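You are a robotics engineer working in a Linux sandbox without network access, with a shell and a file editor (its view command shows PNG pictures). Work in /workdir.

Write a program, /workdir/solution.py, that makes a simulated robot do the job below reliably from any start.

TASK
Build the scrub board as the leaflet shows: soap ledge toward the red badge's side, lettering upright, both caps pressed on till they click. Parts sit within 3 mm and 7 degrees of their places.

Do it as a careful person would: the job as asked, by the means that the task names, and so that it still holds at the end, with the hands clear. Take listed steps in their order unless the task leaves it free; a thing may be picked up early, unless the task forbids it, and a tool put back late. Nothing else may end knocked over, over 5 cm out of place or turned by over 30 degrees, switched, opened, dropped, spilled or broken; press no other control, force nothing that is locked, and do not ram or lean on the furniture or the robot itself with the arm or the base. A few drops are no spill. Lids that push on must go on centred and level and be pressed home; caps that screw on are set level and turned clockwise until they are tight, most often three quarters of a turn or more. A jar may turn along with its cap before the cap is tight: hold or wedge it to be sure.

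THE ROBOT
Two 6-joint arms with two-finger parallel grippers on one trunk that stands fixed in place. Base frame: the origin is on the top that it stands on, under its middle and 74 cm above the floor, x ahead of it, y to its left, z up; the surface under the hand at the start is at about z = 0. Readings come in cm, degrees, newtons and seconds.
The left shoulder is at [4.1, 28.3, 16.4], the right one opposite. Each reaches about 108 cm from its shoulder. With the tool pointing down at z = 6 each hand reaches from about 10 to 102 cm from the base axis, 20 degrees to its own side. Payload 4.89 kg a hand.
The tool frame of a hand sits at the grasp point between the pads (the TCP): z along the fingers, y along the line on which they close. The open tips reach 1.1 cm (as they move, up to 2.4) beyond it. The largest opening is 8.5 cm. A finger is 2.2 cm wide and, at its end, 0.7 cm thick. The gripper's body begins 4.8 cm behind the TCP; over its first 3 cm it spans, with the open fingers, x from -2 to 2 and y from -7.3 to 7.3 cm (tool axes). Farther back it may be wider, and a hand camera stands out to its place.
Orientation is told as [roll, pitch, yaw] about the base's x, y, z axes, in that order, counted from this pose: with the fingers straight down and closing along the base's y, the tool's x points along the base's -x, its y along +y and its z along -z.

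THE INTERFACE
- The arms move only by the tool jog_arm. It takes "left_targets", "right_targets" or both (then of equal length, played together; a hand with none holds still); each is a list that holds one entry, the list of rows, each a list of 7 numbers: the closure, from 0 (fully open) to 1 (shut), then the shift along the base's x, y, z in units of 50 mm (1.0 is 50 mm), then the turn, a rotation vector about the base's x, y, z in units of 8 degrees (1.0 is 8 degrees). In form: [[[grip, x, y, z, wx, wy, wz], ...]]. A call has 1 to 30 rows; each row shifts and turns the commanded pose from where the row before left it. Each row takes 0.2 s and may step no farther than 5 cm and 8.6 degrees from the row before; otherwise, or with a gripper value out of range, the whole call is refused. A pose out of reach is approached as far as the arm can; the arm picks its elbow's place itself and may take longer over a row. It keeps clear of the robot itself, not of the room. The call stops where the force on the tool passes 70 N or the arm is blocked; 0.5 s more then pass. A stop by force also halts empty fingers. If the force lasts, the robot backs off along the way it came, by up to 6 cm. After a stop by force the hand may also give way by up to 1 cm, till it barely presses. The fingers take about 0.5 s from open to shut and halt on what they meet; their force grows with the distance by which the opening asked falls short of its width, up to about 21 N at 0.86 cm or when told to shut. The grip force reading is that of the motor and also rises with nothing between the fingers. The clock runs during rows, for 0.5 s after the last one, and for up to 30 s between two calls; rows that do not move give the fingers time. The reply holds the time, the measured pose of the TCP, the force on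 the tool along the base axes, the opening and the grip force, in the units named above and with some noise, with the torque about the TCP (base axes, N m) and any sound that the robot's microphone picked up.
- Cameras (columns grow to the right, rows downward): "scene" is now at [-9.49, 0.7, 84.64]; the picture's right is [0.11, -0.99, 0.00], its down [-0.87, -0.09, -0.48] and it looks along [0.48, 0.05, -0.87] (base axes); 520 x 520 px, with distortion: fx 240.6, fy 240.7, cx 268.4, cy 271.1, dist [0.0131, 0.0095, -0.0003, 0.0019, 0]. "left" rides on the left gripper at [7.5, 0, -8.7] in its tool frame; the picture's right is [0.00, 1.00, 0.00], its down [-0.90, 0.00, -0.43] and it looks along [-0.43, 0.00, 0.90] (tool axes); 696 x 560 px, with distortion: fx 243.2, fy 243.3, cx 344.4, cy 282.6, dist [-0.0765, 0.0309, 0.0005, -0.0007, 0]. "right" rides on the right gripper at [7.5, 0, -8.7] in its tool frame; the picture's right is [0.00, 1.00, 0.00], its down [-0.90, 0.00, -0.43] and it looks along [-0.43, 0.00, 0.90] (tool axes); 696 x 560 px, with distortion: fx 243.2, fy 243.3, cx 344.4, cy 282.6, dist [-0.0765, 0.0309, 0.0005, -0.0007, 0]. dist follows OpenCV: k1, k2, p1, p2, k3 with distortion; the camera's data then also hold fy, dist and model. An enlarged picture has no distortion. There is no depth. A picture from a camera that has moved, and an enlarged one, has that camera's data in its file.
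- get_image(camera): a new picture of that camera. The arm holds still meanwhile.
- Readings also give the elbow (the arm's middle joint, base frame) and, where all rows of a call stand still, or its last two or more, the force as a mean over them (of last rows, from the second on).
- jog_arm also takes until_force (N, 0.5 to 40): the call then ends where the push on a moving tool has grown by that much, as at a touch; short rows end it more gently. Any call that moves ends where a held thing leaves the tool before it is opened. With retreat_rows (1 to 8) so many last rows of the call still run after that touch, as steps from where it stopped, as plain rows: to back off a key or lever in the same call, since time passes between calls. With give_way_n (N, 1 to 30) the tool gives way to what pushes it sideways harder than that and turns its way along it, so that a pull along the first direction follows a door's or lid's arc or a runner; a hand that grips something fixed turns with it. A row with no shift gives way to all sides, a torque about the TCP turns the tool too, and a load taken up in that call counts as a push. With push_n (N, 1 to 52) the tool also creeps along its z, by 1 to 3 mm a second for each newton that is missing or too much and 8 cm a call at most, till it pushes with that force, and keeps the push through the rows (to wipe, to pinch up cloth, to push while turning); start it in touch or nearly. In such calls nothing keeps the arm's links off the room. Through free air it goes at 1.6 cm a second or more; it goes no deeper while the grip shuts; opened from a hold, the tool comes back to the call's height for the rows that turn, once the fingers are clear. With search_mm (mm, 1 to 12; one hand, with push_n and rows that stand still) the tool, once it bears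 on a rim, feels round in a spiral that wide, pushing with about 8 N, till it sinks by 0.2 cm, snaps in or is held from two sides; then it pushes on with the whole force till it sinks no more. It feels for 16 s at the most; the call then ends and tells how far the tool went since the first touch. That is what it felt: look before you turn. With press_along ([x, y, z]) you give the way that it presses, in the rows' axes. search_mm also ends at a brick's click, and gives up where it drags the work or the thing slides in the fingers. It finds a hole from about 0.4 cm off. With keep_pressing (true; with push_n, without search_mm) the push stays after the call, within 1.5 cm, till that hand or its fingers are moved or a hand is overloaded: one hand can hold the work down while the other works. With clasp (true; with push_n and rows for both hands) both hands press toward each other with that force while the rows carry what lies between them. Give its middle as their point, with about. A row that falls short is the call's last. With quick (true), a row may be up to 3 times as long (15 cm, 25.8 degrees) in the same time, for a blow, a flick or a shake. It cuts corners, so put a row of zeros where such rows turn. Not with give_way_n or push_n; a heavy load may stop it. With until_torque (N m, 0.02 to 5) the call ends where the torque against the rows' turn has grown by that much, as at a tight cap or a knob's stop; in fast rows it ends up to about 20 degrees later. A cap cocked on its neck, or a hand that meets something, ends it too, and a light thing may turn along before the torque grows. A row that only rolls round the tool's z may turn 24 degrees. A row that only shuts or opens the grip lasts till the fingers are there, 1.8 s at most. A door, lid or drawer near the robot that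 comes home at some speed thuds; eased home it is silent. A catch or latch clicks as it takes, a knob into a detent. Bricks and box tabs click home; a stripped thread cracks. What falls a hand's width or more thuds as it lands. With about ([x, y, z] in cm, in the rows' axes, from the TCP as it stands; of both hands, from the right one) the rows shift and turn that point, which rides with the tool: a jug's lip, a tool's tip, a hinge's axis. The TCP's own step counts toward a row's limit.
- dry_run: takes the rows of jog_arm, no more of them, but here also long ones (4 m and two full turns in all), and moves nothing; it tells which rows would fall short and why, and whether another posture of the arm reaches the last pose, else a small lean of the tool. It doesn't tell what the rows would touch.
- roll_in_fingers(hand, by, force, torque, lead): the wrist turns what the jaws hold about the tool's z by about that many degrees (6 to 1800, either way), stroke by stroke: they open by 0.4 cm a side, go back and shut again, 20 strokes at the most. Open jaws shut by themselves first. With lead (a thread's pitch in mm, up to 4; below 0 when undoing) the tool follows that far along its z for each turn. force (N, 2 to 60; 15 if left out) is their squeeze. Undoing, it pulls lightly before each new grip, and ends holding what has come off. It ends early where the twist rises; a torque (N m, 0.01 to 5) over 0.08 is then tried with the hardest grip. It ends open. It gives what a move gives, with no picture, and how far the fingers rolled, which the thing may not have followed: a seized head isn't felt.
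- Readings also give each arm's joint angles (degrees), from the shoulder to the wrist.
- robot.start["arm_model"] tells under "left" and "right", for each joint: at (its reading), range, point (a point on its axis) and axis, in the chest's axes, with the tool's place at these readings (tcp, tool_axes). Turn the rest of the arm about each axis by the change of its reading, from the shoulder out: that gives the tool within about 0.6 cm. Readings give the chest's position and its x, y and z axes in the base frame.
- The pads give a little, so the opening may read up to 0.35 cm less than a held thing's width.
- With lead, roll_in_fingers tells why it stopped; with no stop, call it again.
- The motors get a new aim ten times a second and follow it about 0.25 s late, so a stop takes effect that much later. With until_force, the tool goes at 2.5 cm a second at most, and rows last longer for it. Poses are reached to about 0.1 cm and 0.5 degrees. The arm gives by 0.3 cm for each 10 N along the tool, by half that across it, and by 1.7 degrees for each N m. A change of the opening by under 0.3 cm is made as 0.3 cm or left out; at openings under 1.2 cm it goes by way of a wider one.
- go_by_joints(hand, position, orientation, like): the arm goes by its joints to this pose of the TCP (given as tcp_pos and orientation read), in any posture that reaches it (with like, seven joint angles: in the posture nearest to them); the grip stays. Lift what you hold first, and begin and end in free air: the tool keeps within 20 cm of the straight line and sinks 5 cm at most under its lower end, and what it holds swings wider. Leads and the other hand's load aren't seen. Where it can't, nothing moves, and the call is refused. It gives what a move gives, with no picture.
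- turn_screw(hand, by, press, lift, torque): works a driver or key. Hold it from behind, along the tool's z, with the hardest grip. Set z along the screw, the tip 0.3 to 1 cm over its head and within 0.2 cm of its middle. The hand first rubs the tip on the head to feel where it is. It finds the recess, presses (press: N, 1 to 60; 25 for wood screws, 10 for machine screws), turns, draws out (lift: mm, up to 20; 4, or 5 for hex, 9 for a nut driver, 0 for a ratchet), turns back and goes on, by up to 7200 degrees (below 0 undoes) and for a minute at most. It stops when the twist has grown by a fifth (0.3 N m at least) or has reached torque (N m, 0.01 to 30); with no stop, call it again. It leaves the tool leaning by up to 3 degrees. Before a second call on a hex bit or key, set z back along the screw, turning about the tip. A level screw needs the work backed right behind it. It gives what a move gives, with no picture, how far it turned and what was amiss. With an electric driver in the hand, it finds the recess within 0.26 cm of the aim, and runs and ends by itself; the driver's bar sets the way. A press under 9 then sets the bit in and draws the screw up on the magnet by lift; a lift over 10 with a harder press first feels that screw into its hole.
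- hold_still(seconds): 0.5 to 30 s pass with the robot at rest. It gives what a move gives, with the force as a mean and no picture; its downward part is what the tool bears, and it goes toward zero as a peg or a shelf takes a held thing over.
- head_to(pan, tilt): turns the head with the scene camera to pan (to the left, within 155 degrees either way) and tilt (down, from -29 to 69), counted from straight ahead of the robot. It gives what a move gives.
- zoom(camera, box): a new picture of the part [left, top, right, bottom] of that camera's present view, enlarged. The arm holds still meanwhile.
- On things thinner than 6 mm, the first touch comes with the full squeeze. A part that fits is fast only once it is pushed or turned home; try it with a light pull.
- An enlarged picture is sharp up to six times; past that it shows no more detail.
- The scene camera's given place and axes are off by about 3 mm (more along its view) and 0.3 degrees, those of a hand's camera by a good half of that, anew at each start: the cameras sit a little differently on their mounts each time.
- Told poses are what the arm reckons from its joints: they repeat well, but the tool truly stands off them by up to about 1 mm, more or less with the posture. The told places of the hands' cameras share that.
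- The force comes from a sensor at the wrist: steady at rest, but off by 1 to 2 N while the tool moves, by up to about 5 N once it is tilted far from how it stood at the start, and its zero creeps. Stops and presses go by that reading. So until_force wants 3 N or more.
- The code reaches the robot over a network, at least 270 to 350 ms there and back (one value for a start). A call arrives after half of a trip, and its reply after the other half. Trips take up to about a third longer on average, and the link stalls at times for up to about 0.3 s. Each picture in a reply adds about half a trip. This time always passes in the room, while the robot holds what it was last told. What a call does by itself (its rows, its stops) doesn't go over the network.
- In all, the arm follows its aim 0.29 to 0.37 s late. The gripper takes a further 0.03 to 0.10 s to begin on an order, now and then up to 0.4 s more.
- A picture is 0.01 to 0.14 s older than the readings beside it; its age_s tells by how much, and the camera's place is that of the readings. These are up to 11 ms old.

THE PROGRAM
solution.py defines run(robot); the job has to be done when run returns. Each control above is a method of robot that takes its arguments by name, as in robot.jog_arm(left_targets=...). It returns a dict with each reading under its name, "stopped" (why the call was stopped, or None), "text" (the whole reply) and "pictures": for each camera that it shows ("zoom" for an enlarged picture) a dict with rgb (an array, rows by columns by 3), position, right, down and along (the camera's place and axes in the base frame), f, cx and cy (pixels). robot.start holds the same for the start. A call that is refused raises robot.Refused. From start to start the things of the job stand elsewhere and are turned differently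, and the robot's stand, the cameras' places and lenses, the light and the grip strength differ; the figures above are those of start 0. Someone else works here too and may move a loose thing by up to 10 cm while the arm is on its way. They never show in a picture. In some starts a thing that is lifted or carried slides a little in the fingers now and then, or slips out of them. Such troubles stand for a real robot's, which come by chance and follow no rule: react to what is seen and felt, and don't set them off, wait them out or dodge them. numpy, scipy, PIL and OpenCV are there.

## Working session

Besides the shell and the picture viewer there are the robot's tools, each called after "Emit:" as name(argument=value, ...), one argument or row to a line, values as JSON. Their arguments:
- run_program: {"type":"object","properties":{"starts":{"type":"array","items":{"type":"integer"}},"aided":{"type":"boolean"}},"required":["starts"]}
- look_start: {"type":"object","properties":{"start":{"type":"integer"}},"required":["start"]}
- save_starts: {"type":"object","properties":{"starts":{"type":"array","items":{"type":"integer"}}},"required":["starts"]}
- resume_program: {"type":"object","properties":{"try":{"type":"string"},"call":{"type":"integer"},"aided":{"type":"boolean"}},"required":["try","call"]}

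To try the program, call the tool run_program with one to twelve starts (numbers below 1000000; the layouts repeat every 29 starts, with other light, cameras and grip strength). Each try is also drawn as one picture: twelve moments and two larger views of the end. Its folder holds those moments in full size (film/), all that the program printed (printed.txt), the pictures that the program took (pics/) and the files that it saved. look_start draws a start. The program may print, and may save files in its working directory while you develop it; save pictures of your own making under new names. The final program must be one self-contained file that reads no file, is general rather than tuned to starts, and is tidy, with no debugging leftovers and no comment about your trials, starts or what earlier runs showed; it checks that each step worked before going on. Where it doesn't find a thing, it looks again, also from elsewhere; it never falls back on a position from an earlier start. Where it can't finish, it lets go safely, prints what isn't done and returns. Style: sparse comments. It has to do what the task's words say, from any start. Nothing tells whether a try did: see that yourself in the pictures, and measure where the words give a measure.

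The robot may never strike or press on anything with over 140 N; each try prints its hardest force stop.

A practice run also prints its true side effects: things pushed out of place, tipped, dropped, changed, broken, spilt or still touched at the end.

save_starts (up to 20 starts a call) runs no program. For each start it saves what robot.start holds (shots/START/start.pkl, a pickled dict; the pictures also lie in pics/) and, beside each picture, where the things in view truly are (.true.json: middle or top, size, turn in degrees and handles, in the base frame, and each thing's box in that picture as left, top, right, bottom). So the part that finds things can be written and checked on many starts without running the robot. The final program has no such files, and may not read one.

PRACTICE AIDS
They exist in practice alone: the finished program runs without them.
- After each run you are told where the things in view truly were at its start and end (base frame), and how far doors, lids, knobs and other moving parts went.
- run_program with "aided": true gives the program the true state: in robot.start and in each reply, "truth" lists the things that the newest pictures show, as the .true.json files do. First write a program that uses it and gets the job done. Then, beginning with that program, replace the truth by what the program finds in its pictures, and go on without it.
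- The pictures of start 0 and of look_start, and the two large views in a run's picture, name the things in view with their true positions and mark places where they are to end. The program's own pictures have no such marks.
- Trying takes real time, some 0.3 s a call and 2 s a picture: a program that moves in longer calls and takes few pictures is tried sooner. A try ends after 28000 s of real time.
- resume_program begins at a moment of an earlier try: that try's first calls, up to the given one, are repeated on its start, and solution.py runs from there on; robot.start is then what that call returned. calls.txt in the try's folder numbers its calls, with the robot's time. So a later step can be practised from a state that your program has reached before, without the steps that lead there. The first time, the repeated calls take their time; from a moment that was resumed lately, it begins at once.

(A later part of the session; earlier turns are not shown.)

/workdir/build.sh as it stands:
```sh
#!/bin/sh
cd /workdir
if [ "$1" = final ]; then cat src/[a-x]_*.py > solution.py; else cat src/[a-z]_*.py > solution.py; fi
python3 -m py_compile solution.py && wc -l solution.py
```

```bash
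cd /workdir && ./build.sh final && awk 'length>120' solution.py | wc -l && wc -l solution.py && sed -n 1,420p solution.py
```

```text
1902 solution.py
0
1902 solution.py
"""Builds the scrub board: 4 zinc slats, 3 wooden slats, soap ledge, head panel, crown rail, 2 caps.

Lengths are in cm and angles in degrees. A pose is a 4 x 4 matrix in the base frame.
"""
import collections
import contextlib
import copy
import functools
import itertools
import math

import cv2
import numpy as np
from scipy.spatial.transform import Rotation

X, Y, Z = np.eye(3)


# ---------------------------------------------------------------- geometry

def unit(v):
    return np.asarray(v, float) / (np.linalg.norm(v) + 1e-12)


def pose(place=(0, 0, 0), axes=None):
    T = np.eye(4)
    T[:3, 3] = place
    if axes is not None:
        T[:3, :3] = axes
    return T


def shift(x=0.0, y=0.0, z=0.0):
    return pose((x, y, z))


def turn(axis, angle):
    return pose(axes=Rotation.from_rotvec(np.asarray(axis, float) * angle, degrees=True).as_matrix())


def inv(T):
    return pose(-T[:3, :3].T @ T[:3, 3], T[:3, :3].T)


def apply(T, points):
    return np.asarray(points, float) @ T[:3, :3].T + T[:3, 3]


def rotvec(A, B):
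    """The turn about the base axes that leads from pose A to pose B."""
    return Rotation.from_matrix(B[:3, :3] @ A[:3, :3].T).as_rotvec(degrees=True)


def angle(u, v):
    return math.degrees(math.acos(np.clip(unit(u) @ unit(v), -1, 1)))


def distance(A, B):
    return float(np.linalg.norm(A[:3, 3] - B[:3, 3]))


def at_height(T, z):
    return pose((T[0, 3], T[1, 3], z), T[:3, :3])


def flat(x, y, z, yaw):
    return shift(x, y, z) @ turn(Z, yaw)


def heading(T):
    return math.degrees(math.atan2(T[1, 0], T[0, 0]))


def axes_from(z, x):
    z = unit(z)
    x = unit(x - z * (x @ z))
    return np.column_stack([x, np.cross(z, x), z])


def box(x0, x1, y0, y1, z0, z1):
    return np.array([sorted((x0, x1)), sorted((y0, y1)), sorted((z0, z1))], float).T


def box_distance(points, boxes):
    """Signed distance of each point from the nearest box."""
    q = np.abs(points[:, None] - boxes.mean(1)) - (boxes[:, 1] - boxes[:, 0]) / 2
    return (np.linalg.norm(np.maximum(q, 0), axis=-1) + np.minimum(q.max(-1), 0)).min(1)


def box_surface(b, step):
    grids = [np.linspace(lo, hi, max(2, math.ceil((hi - lo) / step) + 1)) for lo, hi in b.T]
    points = np.stack(np.meshgrid(*grids, indexing='ij'), -1).reshape(-1, 3)
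    return points[box_distance(points, b[None]) > -1e-6]


def hidden_by(points, eye, boxes, grow):
    """Which points the boxes hide from the eye."""
    d = (eye - points + 1e-9)[:, None]
    t0, t1 = (boxes[:, 0] - grow - points[:, None]) / d, (boxes[:, 1] + grow - points[:, None]) / d
    near, far = np.minimum(t0, t1).max(-1), np.maximum(t0, t1).min(-1)
    return ((near < far) & (far > 0) & (near < 1)).any(1)


def grid(xs, ys, zs):
    return np.stack(np.meshgrid(xs, ys, zs, indexing='ij'), -1).reshape(-1, 3).astype(float)


def between(A, B, share):
    return pose(A[:3, 3] + (B - A)[:3, 3] * share, turn(rotvec(A, B), share)[:3, :3] @ A[:3, :3])


def straight(A, B, step=4.0, swing=8.0):
    n = max(1, math.ceil(distance(A, B) / step), math.ceil(np.linalg.norm(rotvec(A, B)) / swing))
    return [between(A, B, k / n) for k in range(1, n + 1)]


# ---------------------------------------------------------------- the arms

DOWN = turn(Y, 180)
TRAVEL_Z = 33.5
FULL_OPENING = 8.5
WRIST_BACK = 24.2
UPPER_ARM, MOVING, WRIST = slice(0, 18), slice(8, None), slice(34, None)


def upright_tool(x, y, z, yaw=0.0):
    return flat(x, y, z, yaw) @ DOWN


def camera_pose(picture):
    return pose(picture['position'], np.column_stack([picture[k] for k in ('right', 'down', 'along')]))


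def tip_reach(opening):
    return 2.5 - 1.4 * (max(opening - 2.0, 0) / 6.5) ** 2


def hand_boxes(opening):
    """Boxes that enclose the hand, in its tool frame: fingers first, then body, camera and side box."""
    g, tip = opening / 2, tip_reach(opening)
    boxes = []
    for s in (-1, 1):
        boxes += [box(-1.1, 1.1, s * g, s * (g + 0.7), tip - 3.8, tip),
                  box(-0.9, 0.9, s * (g + 0.6), s * (g + 1.3), tip - 4.4, tip - 0.6),
                  box(-1.95, 1.95, s * g, s * (g + 3.2), -5.0, tip - 4.0),
                  box(-1.5, 1.5, s * (g + 2), s * min(g + 4.8, 7.4), -9.5, tip - 6.0),
                  box(-1.5, 1.5, s * 3, s * 7.1, -9.5, -5.6)]
    return np.array(boxes + [box(-2, 2, -4.3, 4.3, -8, -4.7), box(-3.8, 3.8, -3.8, 3.8, -15, -7.8),
                             box(-5.3, -3, -1.65, 1.65, -12, -8.15), box(3.5, 9.8, -1.3, 1.3, -11.9, -8.1)])


class Arm:
    """One arm with its elbow up: where its links lie for a tool pose, and routes between poses."""

    def __init__(self, name, start):
        self.name = name
        self.side = 1 if name == 'left' else -1
        self.base = np.add(start['arm_model'][name]['point'][0], start['chest position'])
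        self.home = upright_tool(self.base[0] + 32, self.base[1] + 3 * self.side, TRAVEL_Z)
        self.held = self.source = None
        self.closure, self.width, self.spheres = 0.0, 0.0, self.links(self.home)
        self.read(start)
        self.aim = self.tool
        self.picture = start['pictures'][name]
        self.mount = inv(self.tool) @ camera_pose(self.picture)
        self.camera_fix, self.grey = np.zeros(6), None

    def read(self, reply):
        axes = Rotation.from_euler('xyz', reply[self.name + '_orientation'], degrees=True).as_matrix()
        self.tool = pose(reply[self.name + '_tcp_pos'], axes @ DOWN[:3, :3])
        self.opening = reply[self.name + '_grip_width']
        links = self.links(self.tool)
        if links is not None:
            self.spheres = links

    def load(self):
        return self.held.at(self.tool @ self.held.T)

    def wrist(self, place, z):
        """The wrist's middle, the normal of the arm's plane and the axis of the second wrist joint."""
        middle = place - WRIST_BACK * z
        v = middle[:2] - self.base[:2]
        radius = np.linalg.norm(v)
        if radius < 15:
            return None
        a = math.atan2(v[1], v[0]) + self.side * math.asin(13.4 / radius)
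        normal = np.array([-math.sin(a), math.cos(a), 0])
        axis = np.cross(z, normal)
        return (middle, normal, unit(axis)) if np.linalg.norm(axis) > 0.4 else None

    def twist(self, T):
        wrist = self.wrist(T[:3, 3], T[:3, 2])
        return None if wrist is None else math.degrees(math.atan2(wrist[2] @ -T[:3, 1], wrist[2] @ -T[:3, 0]))

    def links(self, T):
        """Spheres (x, y, z, radius) along the links from the shoulder out, or None out of reach."""
        wrist = self.wrist(T[:3, 3], T[:3, 2])
        if wrist is None or abs(self.twist(T)) > 171:
            return None
        middle, normal, axis = wrist
        ahead, inward = np.cross(normal, Z), -self.side * normal
        second = middle - 10 * axis
        first = second - 12.7 * inward
        r, h = (first - self.base) @ ahead, first[2] - self.base[2]
        span = math.hypot(r, h)
        if not 12.5 < span < 79.5:
            return None
        a = math.atan2(h, r) + math.acos((span ** 2 + 42.5 ** 2 - 39.2 ** 2) / (85 * span))
        if a > math.radians(170):
            return None
        elbow = self.base + 42.5 * (math.cos(a) * ahead + math.sin(a) * Z)
        chain = [(self.base - 16 * Z, self.base + 2 * Z, 7.0, 4), (self.base, self.base + 15 * inward, 6.2, 4),
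                 (self.base + 13.8 * inward, elbow + 13.8 * inward, 5.6, 10), (elbow + 15 * inward, elbow, 6.2, 4),
                 (elbow, first, 4.6, 12), (first - 2 * inward, second, 4.4, 6), (second, middle, 4.4, 4),
                 (middle - 2 * T[:3, 2], middle + 8 * T[:3, 2], 4.2, 5)]
        return np.vstack([np.column_stack([np.linspace(p, q, n), np.full(n, size)]) for p, q, size, n in chain])

    def route(self, A, B):
        """Poses from A to B round the arm's base, with the last joint kept off its limit."""
        twists = self.twist(A), self.twist(B)
        if None in twists:
            return None
        ends = [T[:3, 3] - self.base for T in (A, B)]
        polar = [np.array([math.hypot(*v[:2]), math.atan2(v[1], v[0]), v[2]]) for v in ends]
        lean = Rotation.align_vectors([B[:3, 2]], [A[:3, 2]])[0].as_rotvec(degrees=True)
        for n in (1, 2, 3, 4, 6, 8, 11, 14, 18, 23, 30, 38, 48, 60):
            path = [A]
            for s in np.arange(1, n + 1) / n:
                r, a, h = polar[0] + s * (polar[1] - polar[0])
                place = self.base + (r * math.cos(a), r * math.sin(a), h)
                z = turn(lean, s)[:3, :3] @ A[:3, 2]
                wrist = self.wrist(place, z)
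                if wrist is None:
                    return None
                path.append(pose(place, axes_from(z, -wrist[2])) @ turn(Z, -twists[0] - s * (twists[1] - twists[0])))
                if distance(*path[-2:]) > 4.2 or np.linalg.norm(rotvec(*path[-2:])) > 8.2:
                    break
            else:
                return path[1:]
        return None


# ---------------------------------------------------------------- shapes

def edge(p, q, first, second, sharp=True, step=0.5, least=4):
    """Points along an edge: place, direction, the normals of its two faces, and whether it is sharp."""
    p, q = np.array(p, float), np.array(q, float)
    n = int(np.clip(np.linalg.norm(q - p) / step, least, 24))
    places = p + np.outer((np.arange(n) + 0.5) / n, q - p)
    return np.hstack([places, np.tile([*unit(q - p), *first, *second, sharp], (n, 1))])


def box_edges(boxes):
    edges = []
    for b, k, i, j in itertools.product(boxes, range(3), (0, 1), (0, 1)):
        a, c = (k + 1) % 3, (k + 2) % 3
        p, q = b.copy()
        p[a] = q[a] = b[i, a]
        p[c] = q[c] = b[j, c]
        first, second = np.eye(3)[a] * (2 * i - 1), np.eye(3)[c] * (2 * j - 1)
        e = edge(p, q, first, second)
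        beside = [box_distance(e[:, :3] + 0.02 * d, boxes) for d in (first - second, second - first)]
        edges.append(e[np.minimum(*beside) > 0])
    return edges


def painted(x, y, z0, z1):
    """A rectangle on the upright face at y."""
    corners, normal = grid([-x, x], [y], [z0, z1])[[0, 1, 3, 2]], Y * np.sign(y)
    return np.vstack([edge(p, q, normal, normal) for p, q in zip(corners, np.roll(corners, -1, 0))])


def turned(profile, x=0.0, sharp=False, n=24):
    """Edges of a round body about z, from its outline as (radius, z) going up."""
    edges = []
    slopes = [unit((b[1] - a[1], a[0] - b[0])) for a, b in zip(profile, profile[1:])]
    for a in np.arange(n) * 2 * np.pi / n:
        out, before, after = (np.array([math.cos(t), math.sin(t), 0]) for t in a + np.array([0, -1, 1]) * np.pi / n)
        points = [x * X + r * out + z * Z for r, z in profile]
        for k, (s, c) in enumerate(slopes):
            if s > 0.1:
                edges.append(edge(*points[k:k + 2], s * before + c * Z, s * after + c * Z, False, 0.3, 2))
            if k:
                below = slopes[k - 1][0] * out + slopes[k - 1][1] * Z
                edges.append([[*points[k], *np.cross(Z, out), *below, *(s * out + c * Z), sharp]])
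    return np.vstack(edges)


class Shape:
    """Boxes that enclose a thing, and the edges by which it is found. x is its length and z its up."""

    def __init__(self, solid=(), marks=(), envelope=(), filling=()):
        self.drawn, self.marks = np.reshape(solid, (-1, 2, 3)), marks
        self.solid = np.reshape([*solid, *filling], (-1, 2, 3))
        self.boxes = np.array([*self.solid, *envelope])
        self.bounds = np.array([self.boxes[:, 0].min(0), self.boxes[:, 1].max(0)])

    def edges(self):
        return np.vstack([*box_edges(self.drawn), *self.marks])

    def skin(self):
        points = np.vstack([box_surface(b, 0.8) for b in self.boxes])
        return points[box_distance(points, self.boxes) > -0.05]


@functools.cache
def hand_shape(opening):
    return Shape(envelope=hand_boxes(opening))


def centred(x, y, z):
    return box(-x, x, -y, y, -z, z)


def slat_shape(face, rib):
    return Shape([centred(8, 0.27, 1), centred(7.3, face, 1), centred(7.3, 0.65, rib)])


@functools.cache
def frame_shape(steps_done):
    solid, marks, dowels = [box(-8.12, 8.12, -1.2, 1.2, 1.3, BAR_TOP)], [], []
    for s in (-1, 1):
        solid += [box(s * 8.12, s * 10.21, -1.2, 1.2, 1.25, POST_TOP), box(s * 7.22, s * 10.39, -6.2, 6.2, 0, 1.25)]
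        for t in (-1, 1):
            solid += [box(s * 7.41, s * 8.12, t * 0.34, t * 1.2, 1.25, POST_TOP - 0.6),
                      box(s * 7.41, s * 8.12, t * 0.55, t * 1.2, POST_TOP - 0.6, POST_TOP)]
        dowels.append(box(s * DOWEL - 0.5, s * DOWEL + 0.5, -0.5, 0.5, POST_TOP, DOWEL_TOP))
        marks.append(turned([(0.5, POST_TOP), (0.5, DOWEL_TOP - 0.25), (0.33, DOWEL_TOP), (0, DOWEL_TOP)], s * DOWEL))
    filling = [b + seat for kind, seat in STEPS[:steps_done] for b in SHAPES[kind].boxes]
    return Shape(solid, marks, dowels, filling)


def panel_shape():
    border = [painted(x, y, -z, z) for y in (-0.6, 0.6) for x, z in ((6.87, 1.8), (6.68, 1.61))]
    return Shape([centred(8, 0.27, 2.2), centred(7.3, 0.6, 2.2)], border)


def rail_shape():
    holes = np.vstack([turned([(0.7, 0.7), (0.6, 0.7), (0, 0.7)], s * DOWEL, True, 16) for s in (-1, 1)])
    return Shape([centred(10.8, 1.5, 0.7)], [holes, holes * np.append(np.tile([1, 1, -1], 4), 1)])


BOARD_TOP, BAR_TOP, POST_TOP, DOWEL_TOP, DOWEL = 0.9, 3.5, 23.55, 26.2, 9.17
CAP_OUTLINE = [(0, -1.05), (1.1, -1.05), (1.1, 0.55), (0.5, 1.05), (0, 1.05)]
PEGS = [box(x - 0.5, x + 0.5, y - 0.4, y + 0.4, BOARD_TOP, 1.8) for x in (-28.1, -16.3) for y in (10, 12)]
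SHAPES = {
    'zinc': slat_shape(0.53, 0.68),
    'wood': slat_shape(0.44, 0.5),
    'ledge': Shape([box(-8, 8, -0.27, 0.27, -0.7, 0.65), box(-7.28, 7.28, -2.98, 0.62, -0.7, 0.65),
                    box(-7.28, 7.28, -2.98, -2.6, -0.7, 1.2)]),
    'panel': panel_shape(),
    'rail': rail_shape(),
    'cap': Shape(marks=[turned(CAP_OUTLINE, n=32)], envelope=[centred(1.1, 1.1, 1.05)]),
    'board': Shape([box(-32, 32, -13.47, 13.47, 0, 0.8)], envelope=[box(-32, 32, -13.5, 13.5, 0.8, BOARD_TOP), *PEGS]),
    'leaflet': Shape(marks=[painted(21, -0.01, 0, 30)], envelope=[box(-21, 21, 0, 17, 0, 30)]),
}
RIMMED_CAP = Shape(marks=[turned(CAP_OUTLINE, sharp=True, n=32)], envelope=SHAPES['cap'].boxes)

# The leaflet's steps, with each part's seat in the frame. The badge is on the frame's -y side.
STEPS = [*(('zinc', (0, 0, z)) for z in (4.5, 6.5, 8.5, 10.5)), *(('wood', (0, 0, z)) for z in (12.5, 14.5, 16.5)),
         ('ledge', (0, 0, 18.2)), ('panel', (0, 0, 21.05)), ('rail', (0, 0, 24.25)),
         ('cap', (DOWEL, 0, 26.0)), ('cap', (-DOWEL, 0, 26.0))]


class Thing:
    def __init__(self, kind, T, shape=None):
        self.kind, self.T, self.shape, self.score = kind, T, shape or SHAPES[kind], 0.0

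    def at(self, T):
        return Thing(self.kind, T, self.shape)

    @property
    def place(self):
        return apply(self.T, self.shape.bounds.mean(0))

    @property
    def corners(self):
        return apply(self.T, grid(*self.shape.bounds.T))

    def gap(self, points):
        return box_distance(apply(inv(self.T), points), self.shape.boxes)

    def is_clear_of(self, points, margin):
        local = apply(inv(self.T), points)
        near = box_distance(local, self.shape.bounds[None]) < margin
        return not near.any() or (box_distance(local[near], self.shape.boxes)
                                  >= np.broadcast_to(margin, near.shape)[near]).all()


# ---------------------------------------------------------------- pictures

CAMERA_DOUBT = np.array([0.2, 0.2, 0.3, 0.2, 0.2, 0.2])


def nudge(change):
    return pose(change[:3], Rotation.from_rotvec(change[3:], degrees=True).as_matrix())


class View:
    """A picture of a hand's camera, or one that is only planned, with the robot's parts that hide things in it."""

    def __init__(self, picture, told, arm, tool, blockers, spheres):
        self.rgb, self.told = np.asarray(picture['rgb']), told
        self.focal = np.array([picture['f'], picture.get('fy', picture['f'])])
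        self.middle = np.array([picture['cx'], picture['cy']])
        self.lens = picture.get('dist', np.zeros(5))
        self.arm, self.tool, self.blockers, self.spheres = arm, tool, blockers, spheres
        self.correct()

    def soft(self):
        return cv2.GaussianBlur(self.rgb.astype(np.float32), (0, 0), 0.6)

    def correct(self):
        fix = nudge((self.arm.camera_fix.reshape(2, 3) @ self.tool[:3, :3].T).ravel())
        self.eye, self.axes = self.told[:3, 3] + fix[:3, 3], fix[:3, :3] @ self.told[:3, :3]

    def project(self, points):
```

```bash
cd /workdir && sed -n 420,930p solution.py
```

```text
    def project(self, points):
        p = (points - self.eye) @ self.axes
        x, y = np.clip(p[:, :2] / np.maximum(p[:, 2:], 0.01), -3, 3).T
        k1, k2, p1, p2, k3 = self.lens
        r = np.minimum(x * x + y * y, 3.5)
        s = 1 + r * (k1 + r * (k2 + r * k3))
        return self.middle + self.focal * np.column_stack([x * s + 2 * p1 * x * y + p2 * (r + 2 * x * x),
                                                           y * s + 2 * p2 * x * y + p1 * (r + 2 * y * y)])

    def sees(self, points, things=()):
        pixels = self.project(points)
        seen = ((pixels > 3) & (pixels < np.array(self.rgb.shape[1::-1]) - 4)).all(1)
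        seen &= (points - self.eye) @ self.axes[:, 2] > 1
        for thing in (*self.blockers, *things):
            back = inv(thing.T)
            seen[seen] = ~hidden_by(apply(back, points[seen]), apply(back, self.eye), thing.shape.boxes, 0.03)
        rays, centres = points[seen] - self.eye, self.spheres[:, :3] - self.eye
        lengths = np.linalg.norm(rays, axis=1, keepdims=True)
        along = rays @ centres.T / lengths
        inside = (centres ** 2).sum(1) - along ** 2 < (self.spheres[:, 3] + 1) ** 2
        seen[seen] = ~((along > 0) & (along < lengths) & inside).any(1)
        return seen


def sample(image, pixels):
    maps = pixels.astype(np.float32).reshape(len(pixels), -1, 2)
    values = cv2.remap(image, maps, None, cv2.INTER_LINEAR, borderMode=cv2.BORDER_REPLICATE)
    return values.reshape(*pixels.shape[:-1], -1)


def visible_edges(thing, view, others):
    e, eye = thing.shape.edges, apply(inv(thing.T), view.eye)
    rays = eye - e[:, :3]
    rays /= np.linalg.norm(rays, axis=1, keepdims=True)
    first, second = (rays * e[:, 6:9]).sum(1) > 0, (rays * e[:, 9:12]).sum(1) > 0
    e = e[((first != second) | (first & (e[:, 12] > 0))) & (np.abs((rays * e[:, 3:6]).sum(1)) < 0.97)]
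    e = e[~hidden_by(e[:, :3], eye, thing.shape.solid, -0.02)]
    return e[view.sees(apply(thing.T, e[:, :3]), others)]


def edge_profiles(view, T, edges, reach, camera_reach=0.0):
    """For each edge point: how its pixel moves with the thing and with the camera, how far it may be off,
    and the picture's slope in steps of a pixel across the edge."""
    points = apply(T, edges[:, :3])
    pixels = view.project(points)
    along = view.project(points + 0.02 * edges[:, 3:6] @ T[:3, :3].T) - pixels
    along /= np.linalg.norm(along, axis=1, keepdims=True) + 1e-12
    across = along[:, ::-1] * (1, -1)
    moves = np.column_stack([((view.project(points + 0.01 * a) - pixels) * across).sum(1) * 100 for a in (X, Y, Z)])
    by_thing, by_camera = (np.hstack([moves @ axes, np.radians(np.cross(points - centre, moves) @ axes)])
                           for centre, axes in ((T[:3, 3], T[:3, :3]), (view.eye, -view.tool[:3, :3])))
    spread = np.clip(np.linalg.norm(np.hstack([by_thing * reach, by_camera * camera_reach]), axis=1), 1.0, 25)
    n = math.ceil(2 * spread.max()) + 2
    spots = pixels[:, None] + np.arange(-n, n + 1)[:, None] * across[:, None]
    profile = sum(sample(view.soft, spots + k * along[:, None]) for k in (-1.2, 0, 1.2)) / 3
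    profile /= profile.mean(1, keepdims=True) + 16
    return by_thing, by_camera, spread, np.linalg.norm(profile[:, 2:] - profile[:, :-2], axis=2) / 2


def peaks(slope):
    """The strength of each peak of the slopes, and its offset from their middle."""
    before, here, after = slope[:, :-2], slope[:, 1:-1], slope[:, 2:]
    strength = np.where((here >= before) & (here > after), here ** 2 / (here ** 2 + 0.035 ** 2), 0)
    fine = 0.5 * (before - after) / np.minimum(before - 2 * here + after, -1e-6) * (strength > 0)
    return strength, np.arange(here.shape[1]) - here.shape[1] // 2 + fine


def balance(edges):
    """Weights by which the few edges across a thing count as much as those along it."""
    along = np.abs(edges[:, 3]) > 0.9
    return np.where(along, 0.5 / (along.mean() + 0.1), 0.5 / (1.1 - along.mean()))


def search(thing, doubt, views, others):
    """Tries all shifts and turns within the doubt, two at a time, and keeps those that meet the most edges."""
    tables = []
    for v in views:
        edges = visible_edges(thing, v, others)
        if len(edges) > 5:
            jacobian, _, spread, slope = edge_profiles(v, thing.T, edges, doubt)
            width = 2 * math.ceil(np.median(spread) / 5) + 1
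            near = cv2.dilate(np.float32(peaks(slope)[0]), np.ones((1, width - 2 or 1)))
            near = cv2.GaussianBlur(near, (0, 0), width / 4, sigmaY=0.01)
            tables.append((jacobian * doubt, near * balance(edges)[:, None]))
    best, steps = np.zeros(6), grid(*[np.linspace(-2, 2, 17)] * 2, [0])[:, :2]
    for pair in ((1, 5), (0, 2), (1, 3), (2, 4), (1, 5), (0, 4)):
        tries = np.tile(best, (len(steps), 1))
        tries[:, pair] = steps
        votes = -0.004 * (tries ** 2).sum(1) * sum(len(j) for j, _ in tables)
        for jacobian, near in tables:
            columns = np.clip(np.rint(jacobian @ tries.T).astype(int) + near.shape[1] // 2, 0, near.shape[1] - 1)
            votes += np.take_along_axis(near, columns, 1).sum(0)
        best = tries[votes.argmax()]
    thing.T = thing.T @ nudge(best * doubt)


def adjust(things, doubts, views, others=(), arms=(), shares=(1, 0.7, 0.5, 0.35, 0.2, 0.1, 0.05, 0)):
    """Moves the things, and the cameras of these arms, till the edges lie on those in the views.
    A doubt tells how far off a thing may be, along and about its own axes."""
    doubt = np.array(list(doubts) + [CAMERA_DOUBT] * len(arms), float)
    change = np.array([np.zeros(6)] * len(things) + [arm.camera_fix for arm in arms])
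    starts = [t.T for t in things]
    for k, share in enumerate(shares):
        if k % 3 == 0:
            seen = [(i, v, visible_edges(t, v, [o for o in (*others, *things) if o is not t and o.kind != 'board']))
                    for i, t in enumerate(things) for v in views]
        rows = []
        for i, v, e in seen:
            if len(e) > 5:
                by_thing, by_camera, spread, slope = edge_profiles(v, things[i].T, e, share * doubt[i],
                                                                   share * CAMERA_DOUBT * (v.arm in arms))
                strength, offset = peaks(slope)
                best = np.arange(len(e)), (strength * np.exp(-0.5 * (offset / spread[:, None]) ** 2)).argmax(1)
                jacobian = np.zeros((len(e), *doubt.shape))
                jacobian[:, i] = by_thing
                if v.arm in arms:
                    jacobian[:, len(things) + arms.index(v.arm)] = by_camera
                rows.append((np.full(len(e), i), balance(e), jacobian.reshape(len(e), -1), spread, offset[best],
                             strength[best]))
        if not rows:
            return
        owner, worth, jacobian, spread, offset, strength = map(np.concatenate, zip(*rows))
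        rest = offset
        for tight in (1, 0.6, 0.4):
            weighted = jacobian.T * strength / ((tight * spread) ** 2 + rest ** 2) / 4
            step = np.linalg.solve(weighted @ jacobian + np.diag(doubt.ravel() ** -2),
                                   weighted @ offset - (change / doubt ** 2).ravel())
            rest = offset - jacobian @ step
        change += step.reshape(-1, 6)
        for t, start, c in zip(things, starts, change):
            t.T = start @ nudge(c)
        for arm, c in zip(arms, change[len(things):]):
            arm.camera_fix = c.copy()
        for v in views if arms else ():
            v.correct()
    for i, t in enumerate(things):
        agreement = (worth * strength * np.exp(-0.5 * (rest / 0.9) ** 2))[owner == i]
        t.score = float(agreement.sum() / (worth[owner == i].sum() + 5))


def fit(guess, doubt, views, others=()):
    thing, doubt = guess.at(guess.T), np.array(doubt, float)
    search(thing, doubt, views, others)
    adjust([thing], [doubt], views, others, shares=(0.3, 0.2, 0.12, 0.06, 0))
    return thing


# ---------------------------------------------------------------- finding things

SURE = 0.62
CELL = 0.25
MAP_X, MAP_Y = np.arange(-10, 78, CELL), np.arange(-64, 62, CELL)
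MAP = grid(MAP_X, MAP_Y, [0]).reshape(len(MAP_X), len(MAP_Y), 3)


def ramp(values, low, high):
    return np.clip((values - low) / (high - low), 0, 1)


def table_colour(views):
    """The colour of the commonest hue on the ground."""
    points = MAP[::6, ::6].reshape(-1, 3)
    colours = np.vstack([sample(v.soft, v.project(points[v.sees(points)])) for v in views])
    hues, common = np.diff(np.log(colours + 4)), slice(None)
    for reach in (0.15, 0.08, 0.05, 0.05):
        common = np.linalg.norm(hues - np.median(hues[common], 0), axis=1) < reach
    return np.median(colours[common], 0)


def tints(view, points):
    """Red over green, green over blue and brightness, as logarithms and against the grey table."""
    pixels = view.project(points.reshape(-1, 3)).reshape(*points.shape[:-1], 2)
    r, g, b = np.moveaxis(np.log(sample(view.soft, pixels) + 4) - np.log(view.arm.grey + 4), -1, 0)
    return r - g, g - b, g


COLOURS = {
    'board': lambda rg, gb, light: ramp(rg + gb, 0.3, 0.45),
    'dark': lambda rg, gb, light: ramp(rg + gb, 0.35, 0.2) * ramp(rg + gb, -0.4, -0.2) * ramp(light, 0.0, -0.4),
    'white': lambda rg, gb, light: ramp(abs(rg + gb), 0.2, 0.1) * ramp(light, -0.15, 0.5),
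    'zinc': lambda rg, gb, light: ramp(gb, 0.27, 0.12) * ramp(rg, 0.23, 0.1) * ramp(rg + gb, -0.35, -0.15),
    'panel': lambda rg, gb, light: ramp(gb, 0.26, 0.16) * ramp(rg + gb, -0.1, 0.03) * ramp(light, -0.7, -0.3),
    'wood': lambda rg, gb, light: ramp(rg - gb, 0.0, 0.07) * ramp(rg + gb, 0.13, 0.27) * ramp(rg - gb, 0.36, 0.22),
    'ledge': lambda rg, gb, light: ramp(rg + gb, -0.2, -0.45),
    'rail': lambda rg, gb, light: ramp(gb, -0.06, 0.02) * ramp(rg, 0.25, 0.16) * ramp(light, -0.4, 0.0),
    'table': lambda rg, gb, light: ramp(abs(rg) + abs(gb), 0.15, 0.08) * ramp(abs(light + 0.1), 0.8, 0.6),
    'cap': lambda rg, gb, light: ramp(rg - gb, 0.25, 0.45),
}


def floor_height(board, points):
    local = np.abs(apply(inv(board.T), points))
    return BOARD_TOP * ((local[..., 0] < 32) & (local[..., 1] < 13.5))


class Chart:
    """The views laid over each other on a surface of the given heights."""

    def __init__(self, views, heights, others=()):
        self.layers = []
        points = MAP + np.multiply.outer(heights, Z)
        for v in views:
            coarse = points[2::4, 2::4]
            rays = v.eye - coarse
            seen = v.sees(coarse.reshape(-1, 3), others).reshape(coarse.shape[:2])
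            weight = cv2.erode(np.uint8(seen), np.ones((2, 2))) * rays[..., 2] ** 3 / np.linalg.norm(rays, axis=2) ** 5
            weight = cv2.resize(weight, MAP.shape[1::-1], interpolation=cv2.INTER_NEAREST)
            tint = tints(v, points)
            levels = np.uint8(np.clip(np.dstack(tint) * (200, 200, 80) + 128, 0, 255))
            odd = levels - cv2.medianBlur(levels, 37).astype(np.float32)
            ribs = cv2.blur(np.abs(tint[2] - cv2.GaussianBlur(tint[2], (0, 0), 1.5)), (3, 3))
            standing_out = ramp(np.linalg.norm(odd, axis=2), 4, 16)
            self.layers.append((weight, tint, dict(dark=standing_out, panel=standing_out, rail=ramp(odd[..., 2], 2, 12),
                                                   zinc=ramp(ribs, 0.01, 0.035))))
        self.total = sum(layer[0] for layer in self.layers) + 1e-9

    def evidence(self, colour):
        """Where the colour is. Greys count where they stand out or are ribbed, and pale wood where it is brighter."""
        return np.float32(sum(weight * COLOURS[colour](*tint) * cues.get(colour, 1)
                              for weight, tint, cues in self.layers) / self.total)


def best_places(evidence, inside, around, yaws, count):
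    """Where the evidence fills the patches inside, but none of those around: (score, x, y, yaw), best first."""
    def mean_over(image, b):
        size = np.maximum(np.rint(np.ptp(b, axis=0) / CELL), 1).astype(int)
        centre = np.rint(b.mean(0) / CELL).astype(int)
        return np.roll(cv2.blur(image, (size[1], size[0])), -centre[:2], (0, 1))

    side, scores = int(np.hypot(*evidence.shape)), []
    for yaw in yaws:
        warp = cv2.getRotationMatrix2D((evidence.shape[1] / 2, evidence.shape[0] / 2), -float(yaw), 1)
        warp[:, 2] += (side - np.array(evidence.shape[::-1])) / 2
        image = cv2.warpAffine(evidence, warp, (side, side))
        fill = sum(mean_over(image, b) for b in inside) / len(inside)
        rims = [mean_over(image, b) for b in around]
        score = fill - (functools.reduce(np.maximum, rims) + sum(rims) / len(rims)) / 2
        scores.append(cv2.warpAffine(score, warp, evidence.shape[::-1], flags=cv2.WARP_INVERSE_MAP | cv2.INTER_LINEAR))
    best, which, places = np.max(scores, 0), np.argmax(scores, 0), []
    tops = np.argwhere((best >= cv2.dilate(best, np.ones((7, 7)))) & (best > 0.08))
    for i, j in sorted(tops, key=lambda p: -best[tuple(p)]):
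        x, y = MAP_X[i], MAP_Y[j]
        if all(box_distance(apply(inv(flat(a, b, 0, c)), [[x, y, 0]]), np.array(inside)) > 0.5
               for _, a, b, c in places):
            places.append((best[i, j], x, y, yaws[which[i, j]]))
        if len(places) == count:
            break
    return places


def rim(x, y, ends, sides):
    return ([patch(s * x, s * (x + ends), -y, y) for s in (-1, 1)]
            + [patch(-x, x, s * y, s * (y + sides)) for s in (-1, 1)])


def patch(x0, x1, y0, y1):
    return box(x0, x1, y0, y1, -9, 9)


def colour_share(colour, points, views, others=()):
    """How much of what is seen at these points has the colour."""
    seen = [(v, points[v.sees(points, others)]) for v in views]
    values = [COLOURS[colour](*tints(v, p)) for v, p in seen if len(p)]
    return float(np.concatenate(values).mean()) if values else 0.0


def best_of(things):
    return max(things, key=lambda t: t.score, default=None)


def find_board(views):
    places = best_places(Chart(views, BOARD_TOP).evidence('board'), [patch(-32, 32, -13.5, 13.5)],
                         rim(32, 13.5, 3, 3), np.arange(-135, -45, 2), 1)
    return best_of(fit(Thing('board', flat(x, y, 0, yaw)), (0.5, 0.5, 0.01, 0.01, 0.01, 1), views)
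                   for _, x, y, yaw in places)


def find_wall(views, board):
    """The x of the back wall, whose foot is the darkest line behind the board."""
    x, y = board.place[:2]
    xs, line = x + np.arange(36, 41, 0.1), grid([x + 28], y + np.arange(5, 45), [0])
    seen = [(v, line[v.sees(line), 1]) for v in views]
    light = np.hstack([tints(v, grid(xs, ys, [0]))[2].reshape(len(xs), -1) for v, ys in seen if len(ys)])
    return xs[np.median(light - light.mean(0), axis=1).argmin()]


def find_frame(shape, views, board):
    """Finds the frame by its dark feet. Which side has the badge is left open."""
    feet = [patch(s * 7.2, s * 10.4, -6.2, 6.2) for s in (-1, 1)]
    around = rim(10.6, 6.4, 1.5, 1.5) + [patch(-7, 7, -6.2, 6.2)]
    chart = Chart(views, floor_height(board, MAP) + 1.0)
    fits = []
    for _, x, y, yaw in best_places(chart.evidence('dark'), feet, around, np.arange(0, 180, 3), 4):
        T = flat(x, y, 0, yaw)
        a, b = floor_height(board, apply(T, [[-8.8, 0, 0], [8.8, 0, 0]]))
        T = at_height(T, (a + b) / 2) @ turn(Y, math.degrees((a - b) / 17.6))
        first = fit(Thing('frame', T, shape), (0.4, 0.4, 0.15, 0.7, 0.7, 2.5), views)
        fits.append(fit(first, (0.2, 0.2, 0.1, 0.7, 0.7, 1), views))
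    return best_of(fits)


def find_leaflet(views, board):
    evidence = Chart(views, 0.0).evidence('white')
    evidence[board.gap(MAP.reshape(-1, 3)).reshape(evidence.shape) < 1] = np.percentile(evidence, 70)
    around = [patch(-21, 0, -1.2, 0), patch(0, 21, -1.2, 0), patch(-26, -22, 0, 2), patch(22, 26, 0, 2)]
    places = best_places(evidence, [patch(-21, 21, 0, 2)], around, np.arange(-120, -60, 2), 5)
    first = [fit(Thing('leaflet', flat(x, y, 0.45, yaw) @ turn(X, -30)), (1.5, 0.5, 0.1, 0.4, 0.1, 1.5), views)
             for _, x, y, yaw in places]
    return best_of(fit(t, (0.4, 0.2, 0.2, 0.5, 0.1, 0.5), views) for t in first)


def resting(kind, x, y, yaw, roll, board, supports=()):
    """A long part as it comes to rest at this place, perhaps over the board's edge or on one of the supports."""
    skin = apply(turn(X, roll), SHAPES[kind].skin)
    middle = (skin.min(0) + skin.max(0)) / 2
    skin = skin[skin[:, 2] < skin[:, 2].min() + 0.01] - middle
    lows = grid(np.linspace(skin[:, 0].min(), skin[:, 0].max(), 33),
                np.linspace(-1, 1, 5) * np.ptp(skin[:, 1]) / 2, [0])
    ground = apply(flat(x, y, 0, yaw), lows)
    floor = floor_height(board, ground)
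    for thing, z in itertools.product([t for t in supports if t.gap(ground).min() < 2], np.arange(0.5, 4, 0.15)):
        floor = np.maximum(floor, z * (thing.gap(ground + z * Z) < 0.05))
    slopes = grid(np.linspace(-0.3, 0.3, 61), np.linspace(-0.4, 0.4, 21), [0])
    heights = (floor - slopes @ lows.T).max(1)
    k = np.argmin(heights + 0.02 * np.abs(slopes).sum(1))
    bed = flat(x, y, heights[k], yaw) @ pose(axes=axes_from(Z - slopes[k], X))
    return Thing(kind, bed @ shift(0, -middle[1], -middle[2] - skin[0, 2]) @ turn(X, roll))


# For each way that a long part can lie: its width and half height on the chart, and its rolls about its length.
LIES = {
    'zinc': [(1.8, 1.1, (0,)), (2.6, 1.1, (90,))],
    'wood': [(1.8, 1.1, (0, 90))],
    'ledge': [(3.6, 1.1, (0, 180, 90, -90))],
    'panel': [(2.2, 2.6, (0,)), (4.4, 1.1, (90,))],
    'rail': [(3.0, 1.1, (0, 90))],
}


def body_points(thing):
    reach = max(thing.shape.bounds[1, 0] - 1.5, 0.4)
    return thing.place + np.outer(np.linspace(-reach, reach, 15), thing.T[:3, 0])


def nearest_views(views, place, others, count=4):
    points = np.array(place) + grid([-3, 0, 3], [-3, 0, 3], [0])
    worth = [v.sees(points, others).sum() * v.focal[0] / np.linalg.norm(v.eye - place) ** 2 for v in views]
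    return [views[i] for i in np.argsort(worth)[::-1][:count] if worth[i] > 0]


def bar_guesses(kind, T, roll, tilt, board, others):
    """The part at rest on the ground and on what lies there, or else leaning at this tilt."""
    guesses = [resting(kind, *T[:2, 3], heading(T), roll, board, supports) for supports in ((), others)]
    if tilt:
        height = guesses[0].T[2, 3] - 0.3 + SHAPES[kind].bounds[1, 0] * math.sin(math.radians(abs(tilt)))
        return [Thing(kind, flat(*guesses[0].T[:2, 3], height, heading(T)) @ turn(Y, tilt) @ turn(X, roll))]
    return guesses[:1 + (distance(guesses[0].T, guesses[1].T) > 0.15)]


def fit_bar(kind, x, y, yaw, rolls, views, board, others, thorough=False):
    """The best fit of a long part near this place. Fits at rest count for more than free ones."""
    tries, flips = [], (0, 180) if kind == 'ledge' else (0,)
    tilts, asides = ((0, -6, 6, -12, 12), (0, -0.8, 0.8)) if thorough else ((0,), (0,))
    for tilt, aside in itertools.product(tilts, asides):
        if tries and best_of(tries).score > (SURE - 0.04 if tilt else 0.72):
            break
        for roll, flip in itertools.product(rolls, flips):
            for guess in bar_guesses(kind, flat(x, y, 0, yaw + flip) @ shift(y=aside), roll, tilt, board, others):
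                free = fit(guess, (0.7, 0.35, 0.35, 4, 1, 2), views, others)
                free = fit(free, (0.25, 0.15, 0.2, 5, 1, 0.7), views, others)
                free.score -= 0.06 if tilt else 0.04
                tries += [free] + [fit(still, (0.2, 0.15, 0.08, 0.3, 0.2, 0.5), views, others) for still in
                                   bar_guesses(kind, flat(*free.place, heading(free.T)), roll, 0, board, others)]
    thing = best_of(tries)
    thing.score *= ramp(colour_share(kind, body_points(thing), views, others), 0.1, 0.5)
    return thing


def find_bars(kind, count, views, board, others, charts, blanks):
    """Likely places of the long parts of one kind, best first. Blanks are where a close look has shown none."""
    half, places, found = SHAPES[kind].bounds[1, 0], [], []
    for width, height, rolls in LIES[kind]:
        evidence = charts(height).evidence(kind) * free_cells(others)
        inside = [patch(-half + 0.3, half - 0.3, -width / 2, width / 2)]
        around = rim(half + 0.4, width / 2 + 0.3, 3, 1)
        places += [(*p, rolls) for p in best_places(evidence, inside, around, np.arange(0, 180, 4), count + 9)]
    for _, x, y, yaw, rolls in sorted(places, reverse=True):
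        if sum(t.score > SURE for t in distinct(found)) < count:
            found.append(fit_bar(kind, x, y, yaw, rolls, nearest_views(views, (x, y, 1), others), board, others))
            if any(t.kind == kind and t.gap(body_points(found[-1])).mean() < 0.7 for t in blanks):
                found[-1].score *= 0.6
    return [t for t in distinct(found) if t.score > 0.25]


def free_cells(things):
    coarse = MAP[1::2, 1::2].reshape(-1, 3) + 1.5 * Z
    free = np.min([t.gap(coarse) for t in things], 0).reshape(len(MAP_X) // 2, -1) > 0.7
    return np.kron(free, np.ones((2, 2), 'f'))


def distinct(things):
    things = sorted(things, key=lambda t: -t.score)
    return [t for i, t in enumerate(things) if all(o.gap(body_points(t)).mean() > 0.7 for o in things[:i])]


def find_caps(views, others, charts):
    """Red spots of a cap's size, best first."""
    evidence = charts(1.1).evidence('cap') * free_cells(others)
    caps = []
    for score, x, y, _ in best_places(evidence, [patch(-0.8, 0.8, -0.8, 0.8)], rim(1.8, 1.8, 1, 1), [0], 4):
        caps.append(Thing('cap', shift(x, y, 1.5)))
        caps[-1].score = score
    return [t for t in distinct(caps) if t.score > 0.25]


def caps_on(frame, views):
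    """A red spot of a cap's size that lies on the frame or against its feet, off the dowels."""
    spots = np.vstack([grid(np.arange(-x, x, 0.4), np.arange(-y, y, 0.4), np.arange(low, high, 0.4))
                       for x, y, low, high in ((11.6, 7.4, 1.1, 4), (11, 3, 4, 28))])
    spots = apply(frame.T, spots[np.hypot(abs(spots[:, 0]) - DOWEL, spots[:, 1]) > 1.6])
    spots = spots[np.minimum(frame.gap(spots) - 0.8, 1.4 - frame.gap(spots - 0.2 * Z)) > 0]
    seen = np.array([v.sees(spots, [frame]) for v in views])
    red = (seen * [COLOURS['cap'](*tints(v, spots)) for v in views]).sum(0) / (seen.sum(0) + 1)
    cap = Thing('cap', pose(spots[red.argmax()]))
    cap.score = 0.5
    return [cap] if red.max() > 0.7 else []


def wrong_end(cap, views, others):
    """From 0 to 1, how much the views show a dark hole in this cap's top, or none in its open end."""
    def redness(view, points):
        red_over_green, _, green = tints(view, apply(cap.T, points))
        return red_over_green + green

    wrong = [0.0]
    for view, end in itertools.product(views, (-1, 1)):
        middle = grid([-0.15, 0.15], [-0.15, 0.15], [1.05 * end])
        if angle(end * cap.T[:3, 2], view.eye - cap.place) < 55 and view.sees(apply(cap.T, middle), others).all():
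            body = np.percentile(redness(view, grid(*[np.linspace(-0.7, 0.7, 5)] * 3)), 70)
            dark = ramp(body - redness(view, middle).mean(), 0.25, 0.6)
            wrong.append(dark if end > 0 else 1 - dark)
    return max(wrong)


def fit_cap(place, views, board, others):
    """The best fit of a cap near this place: upright, on its side, on its bevel or upside down."""
    nearby = place + grid(*[np.linspace(-2, 2, 21)] * 2, np.linspace(-1, 1, 11))
    seen = [v.sees(nearby, others) for v in views]
    red = np.prod([np.where(s, COLOURS['cap'](*tints(v, nearby)), 1) for v, s in zip(views, seen)], 0) * np.any(seen, 0)
    if red.sum() < 100:
        return Thing('cap', pose(place))
    middle, tries = red @ nearby / red.sum(), []
    for tilt, yaw in [(0, 0), (180, 0), *itertools.product((30, 90, 140), range(0, 360, 45))]:
        thing = Thing('cap', flat(*middle, yaw) @ turn(Y, tilt))
        adjust([thing], [(0.25, 0.25, 0.25, 12, 12, 0.01)], views, others)
        singles = [thing.at(thing.T) for _ in views]
        for single, view in zip(singles, views):
            adjust([single], [(0.08, 0.08, 0.08, 1, 1, 0.01)], [view], others, shares=(1, 0.5, 0.2, 0))
        rim_points = apply(thing.T, thing.shape.edges[:, :3])
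        afloat = abs((rim_points[:, 2] - floor_height(board, rim_points)).min())
        thing.score = (np.mean([t.score for t in singles if t.score] or 0)
                       - 0.12 * ramp(afloat, 0.15, 0.45) - 0.25 * wrong_end(thing, views, others))
        tries.append(thing)
    return best_of(tries)


def fit_held_cap(cap, tool, views, others):
    """Places a cap in the fingers by its rims, and judges that by its outline."""
    T = pose(cap.place, axes_from(cap.T[:3, 2], np.cross(tool[:3, 1], cap.T[:3, 2])))
    rims = fit(Thing('cap', T, RIMMED_CAP), (0.14, 0.03, 0.14, 0.4, 2.4, 0.4), views, others)
    return fit(cap.at(rims.T), (0.02, 0.02, 0.02, 0.2, 0.2, 0.2), views, others)


def fit_held_bar(bar, tool, views, others):
    """Places a long part in the fingers, in which it may have slid or swung."""
    closing = np.abs(tool[:3, 1] @ bar.T[:3, :3])
    doubt = np.hstack([0.03 + 0.2 * (1 - closing), 0.4 + 2 * closing])
    seen = fit(bar, doubt, views, others)
    if seen.score > SURE:
        return seen
    wider = doubt * (1 + 1.5 * (doubt == doubt[:3].max()))
    swung = best_of(fit(bar.at(tool @ turn(Y, a) @ inv(tool) @ bar.T), wider, views, others) for a in range(-30, 31, 6))
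    return swung if swung.score > seen.score + 0.04 else seen


def lettering_up(panel, views, others):
    """Above 0 where the lettering reads upright along the panel's z, below 0 where it is upside down."""
    blanks = np.vstack([grid([-0.4, -0.3, -0.2, 0.93, 1.03, 1.13], [-0.66], np.linspace(-0.4, 0.4, 7)),
                        grid([-2.55, -2.43, -2.3, -1.75, -1.63, -1.5], [-0.66], np.linspace(-0.15, 0.4, 7))])
    total = 0.0
    for view, face in itertools.product(views, (panel.T, panel.T @ turn(Z, 180))):
        clear, inked = apply(face, blanks), apply(face @ turn(Y, 180), blanks)
        seen = view.sees(clear, [panel, *others]) & view.sees(inked, [panel, *others])
        if seen.any():
            total += (tints(view, clear[seen])[2] - tints(view, inked[seen])[2]).sum() / len(blanks)
    return total


def shows_seated(view, frame, kind, seat):
    """Whether the view shows the top of such a part at this seat, by its edges and its colour.
    A cap need only be on its dowel."""
    shape, T = SHAPES[kind], frame.T @ shift(*seat)
    if kind == 'cap':
        return colour_share(kind, apply(T, grid([-0.4, 0.4], [-0.4, 0.4], [0.4, 0.7, 1])), [view], [frame]) > 0.7
    upper = shape.edges[(abs(shape.edges[:, 3]) > 0.9) & (shape.edges[:, 2] > 0.3)]
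    guess = Thing(kind, T, Shape(marks=[upper], filling=shape.solid))
    seen = fit(guess, (0.01, 0.05, 0.07, 1, 0.2, 0.2), [view], [frame])
    top = apply(seen.T, grid(np.linspace(-0.7, 0.7, 13), [0], [1]) * shape.bounds[1])
    coloured = kind in ('panel', 'rail') or colour_share(kind, top, [view], [frame]) > 0.5
    return coloured and seen.score > 0.45
```

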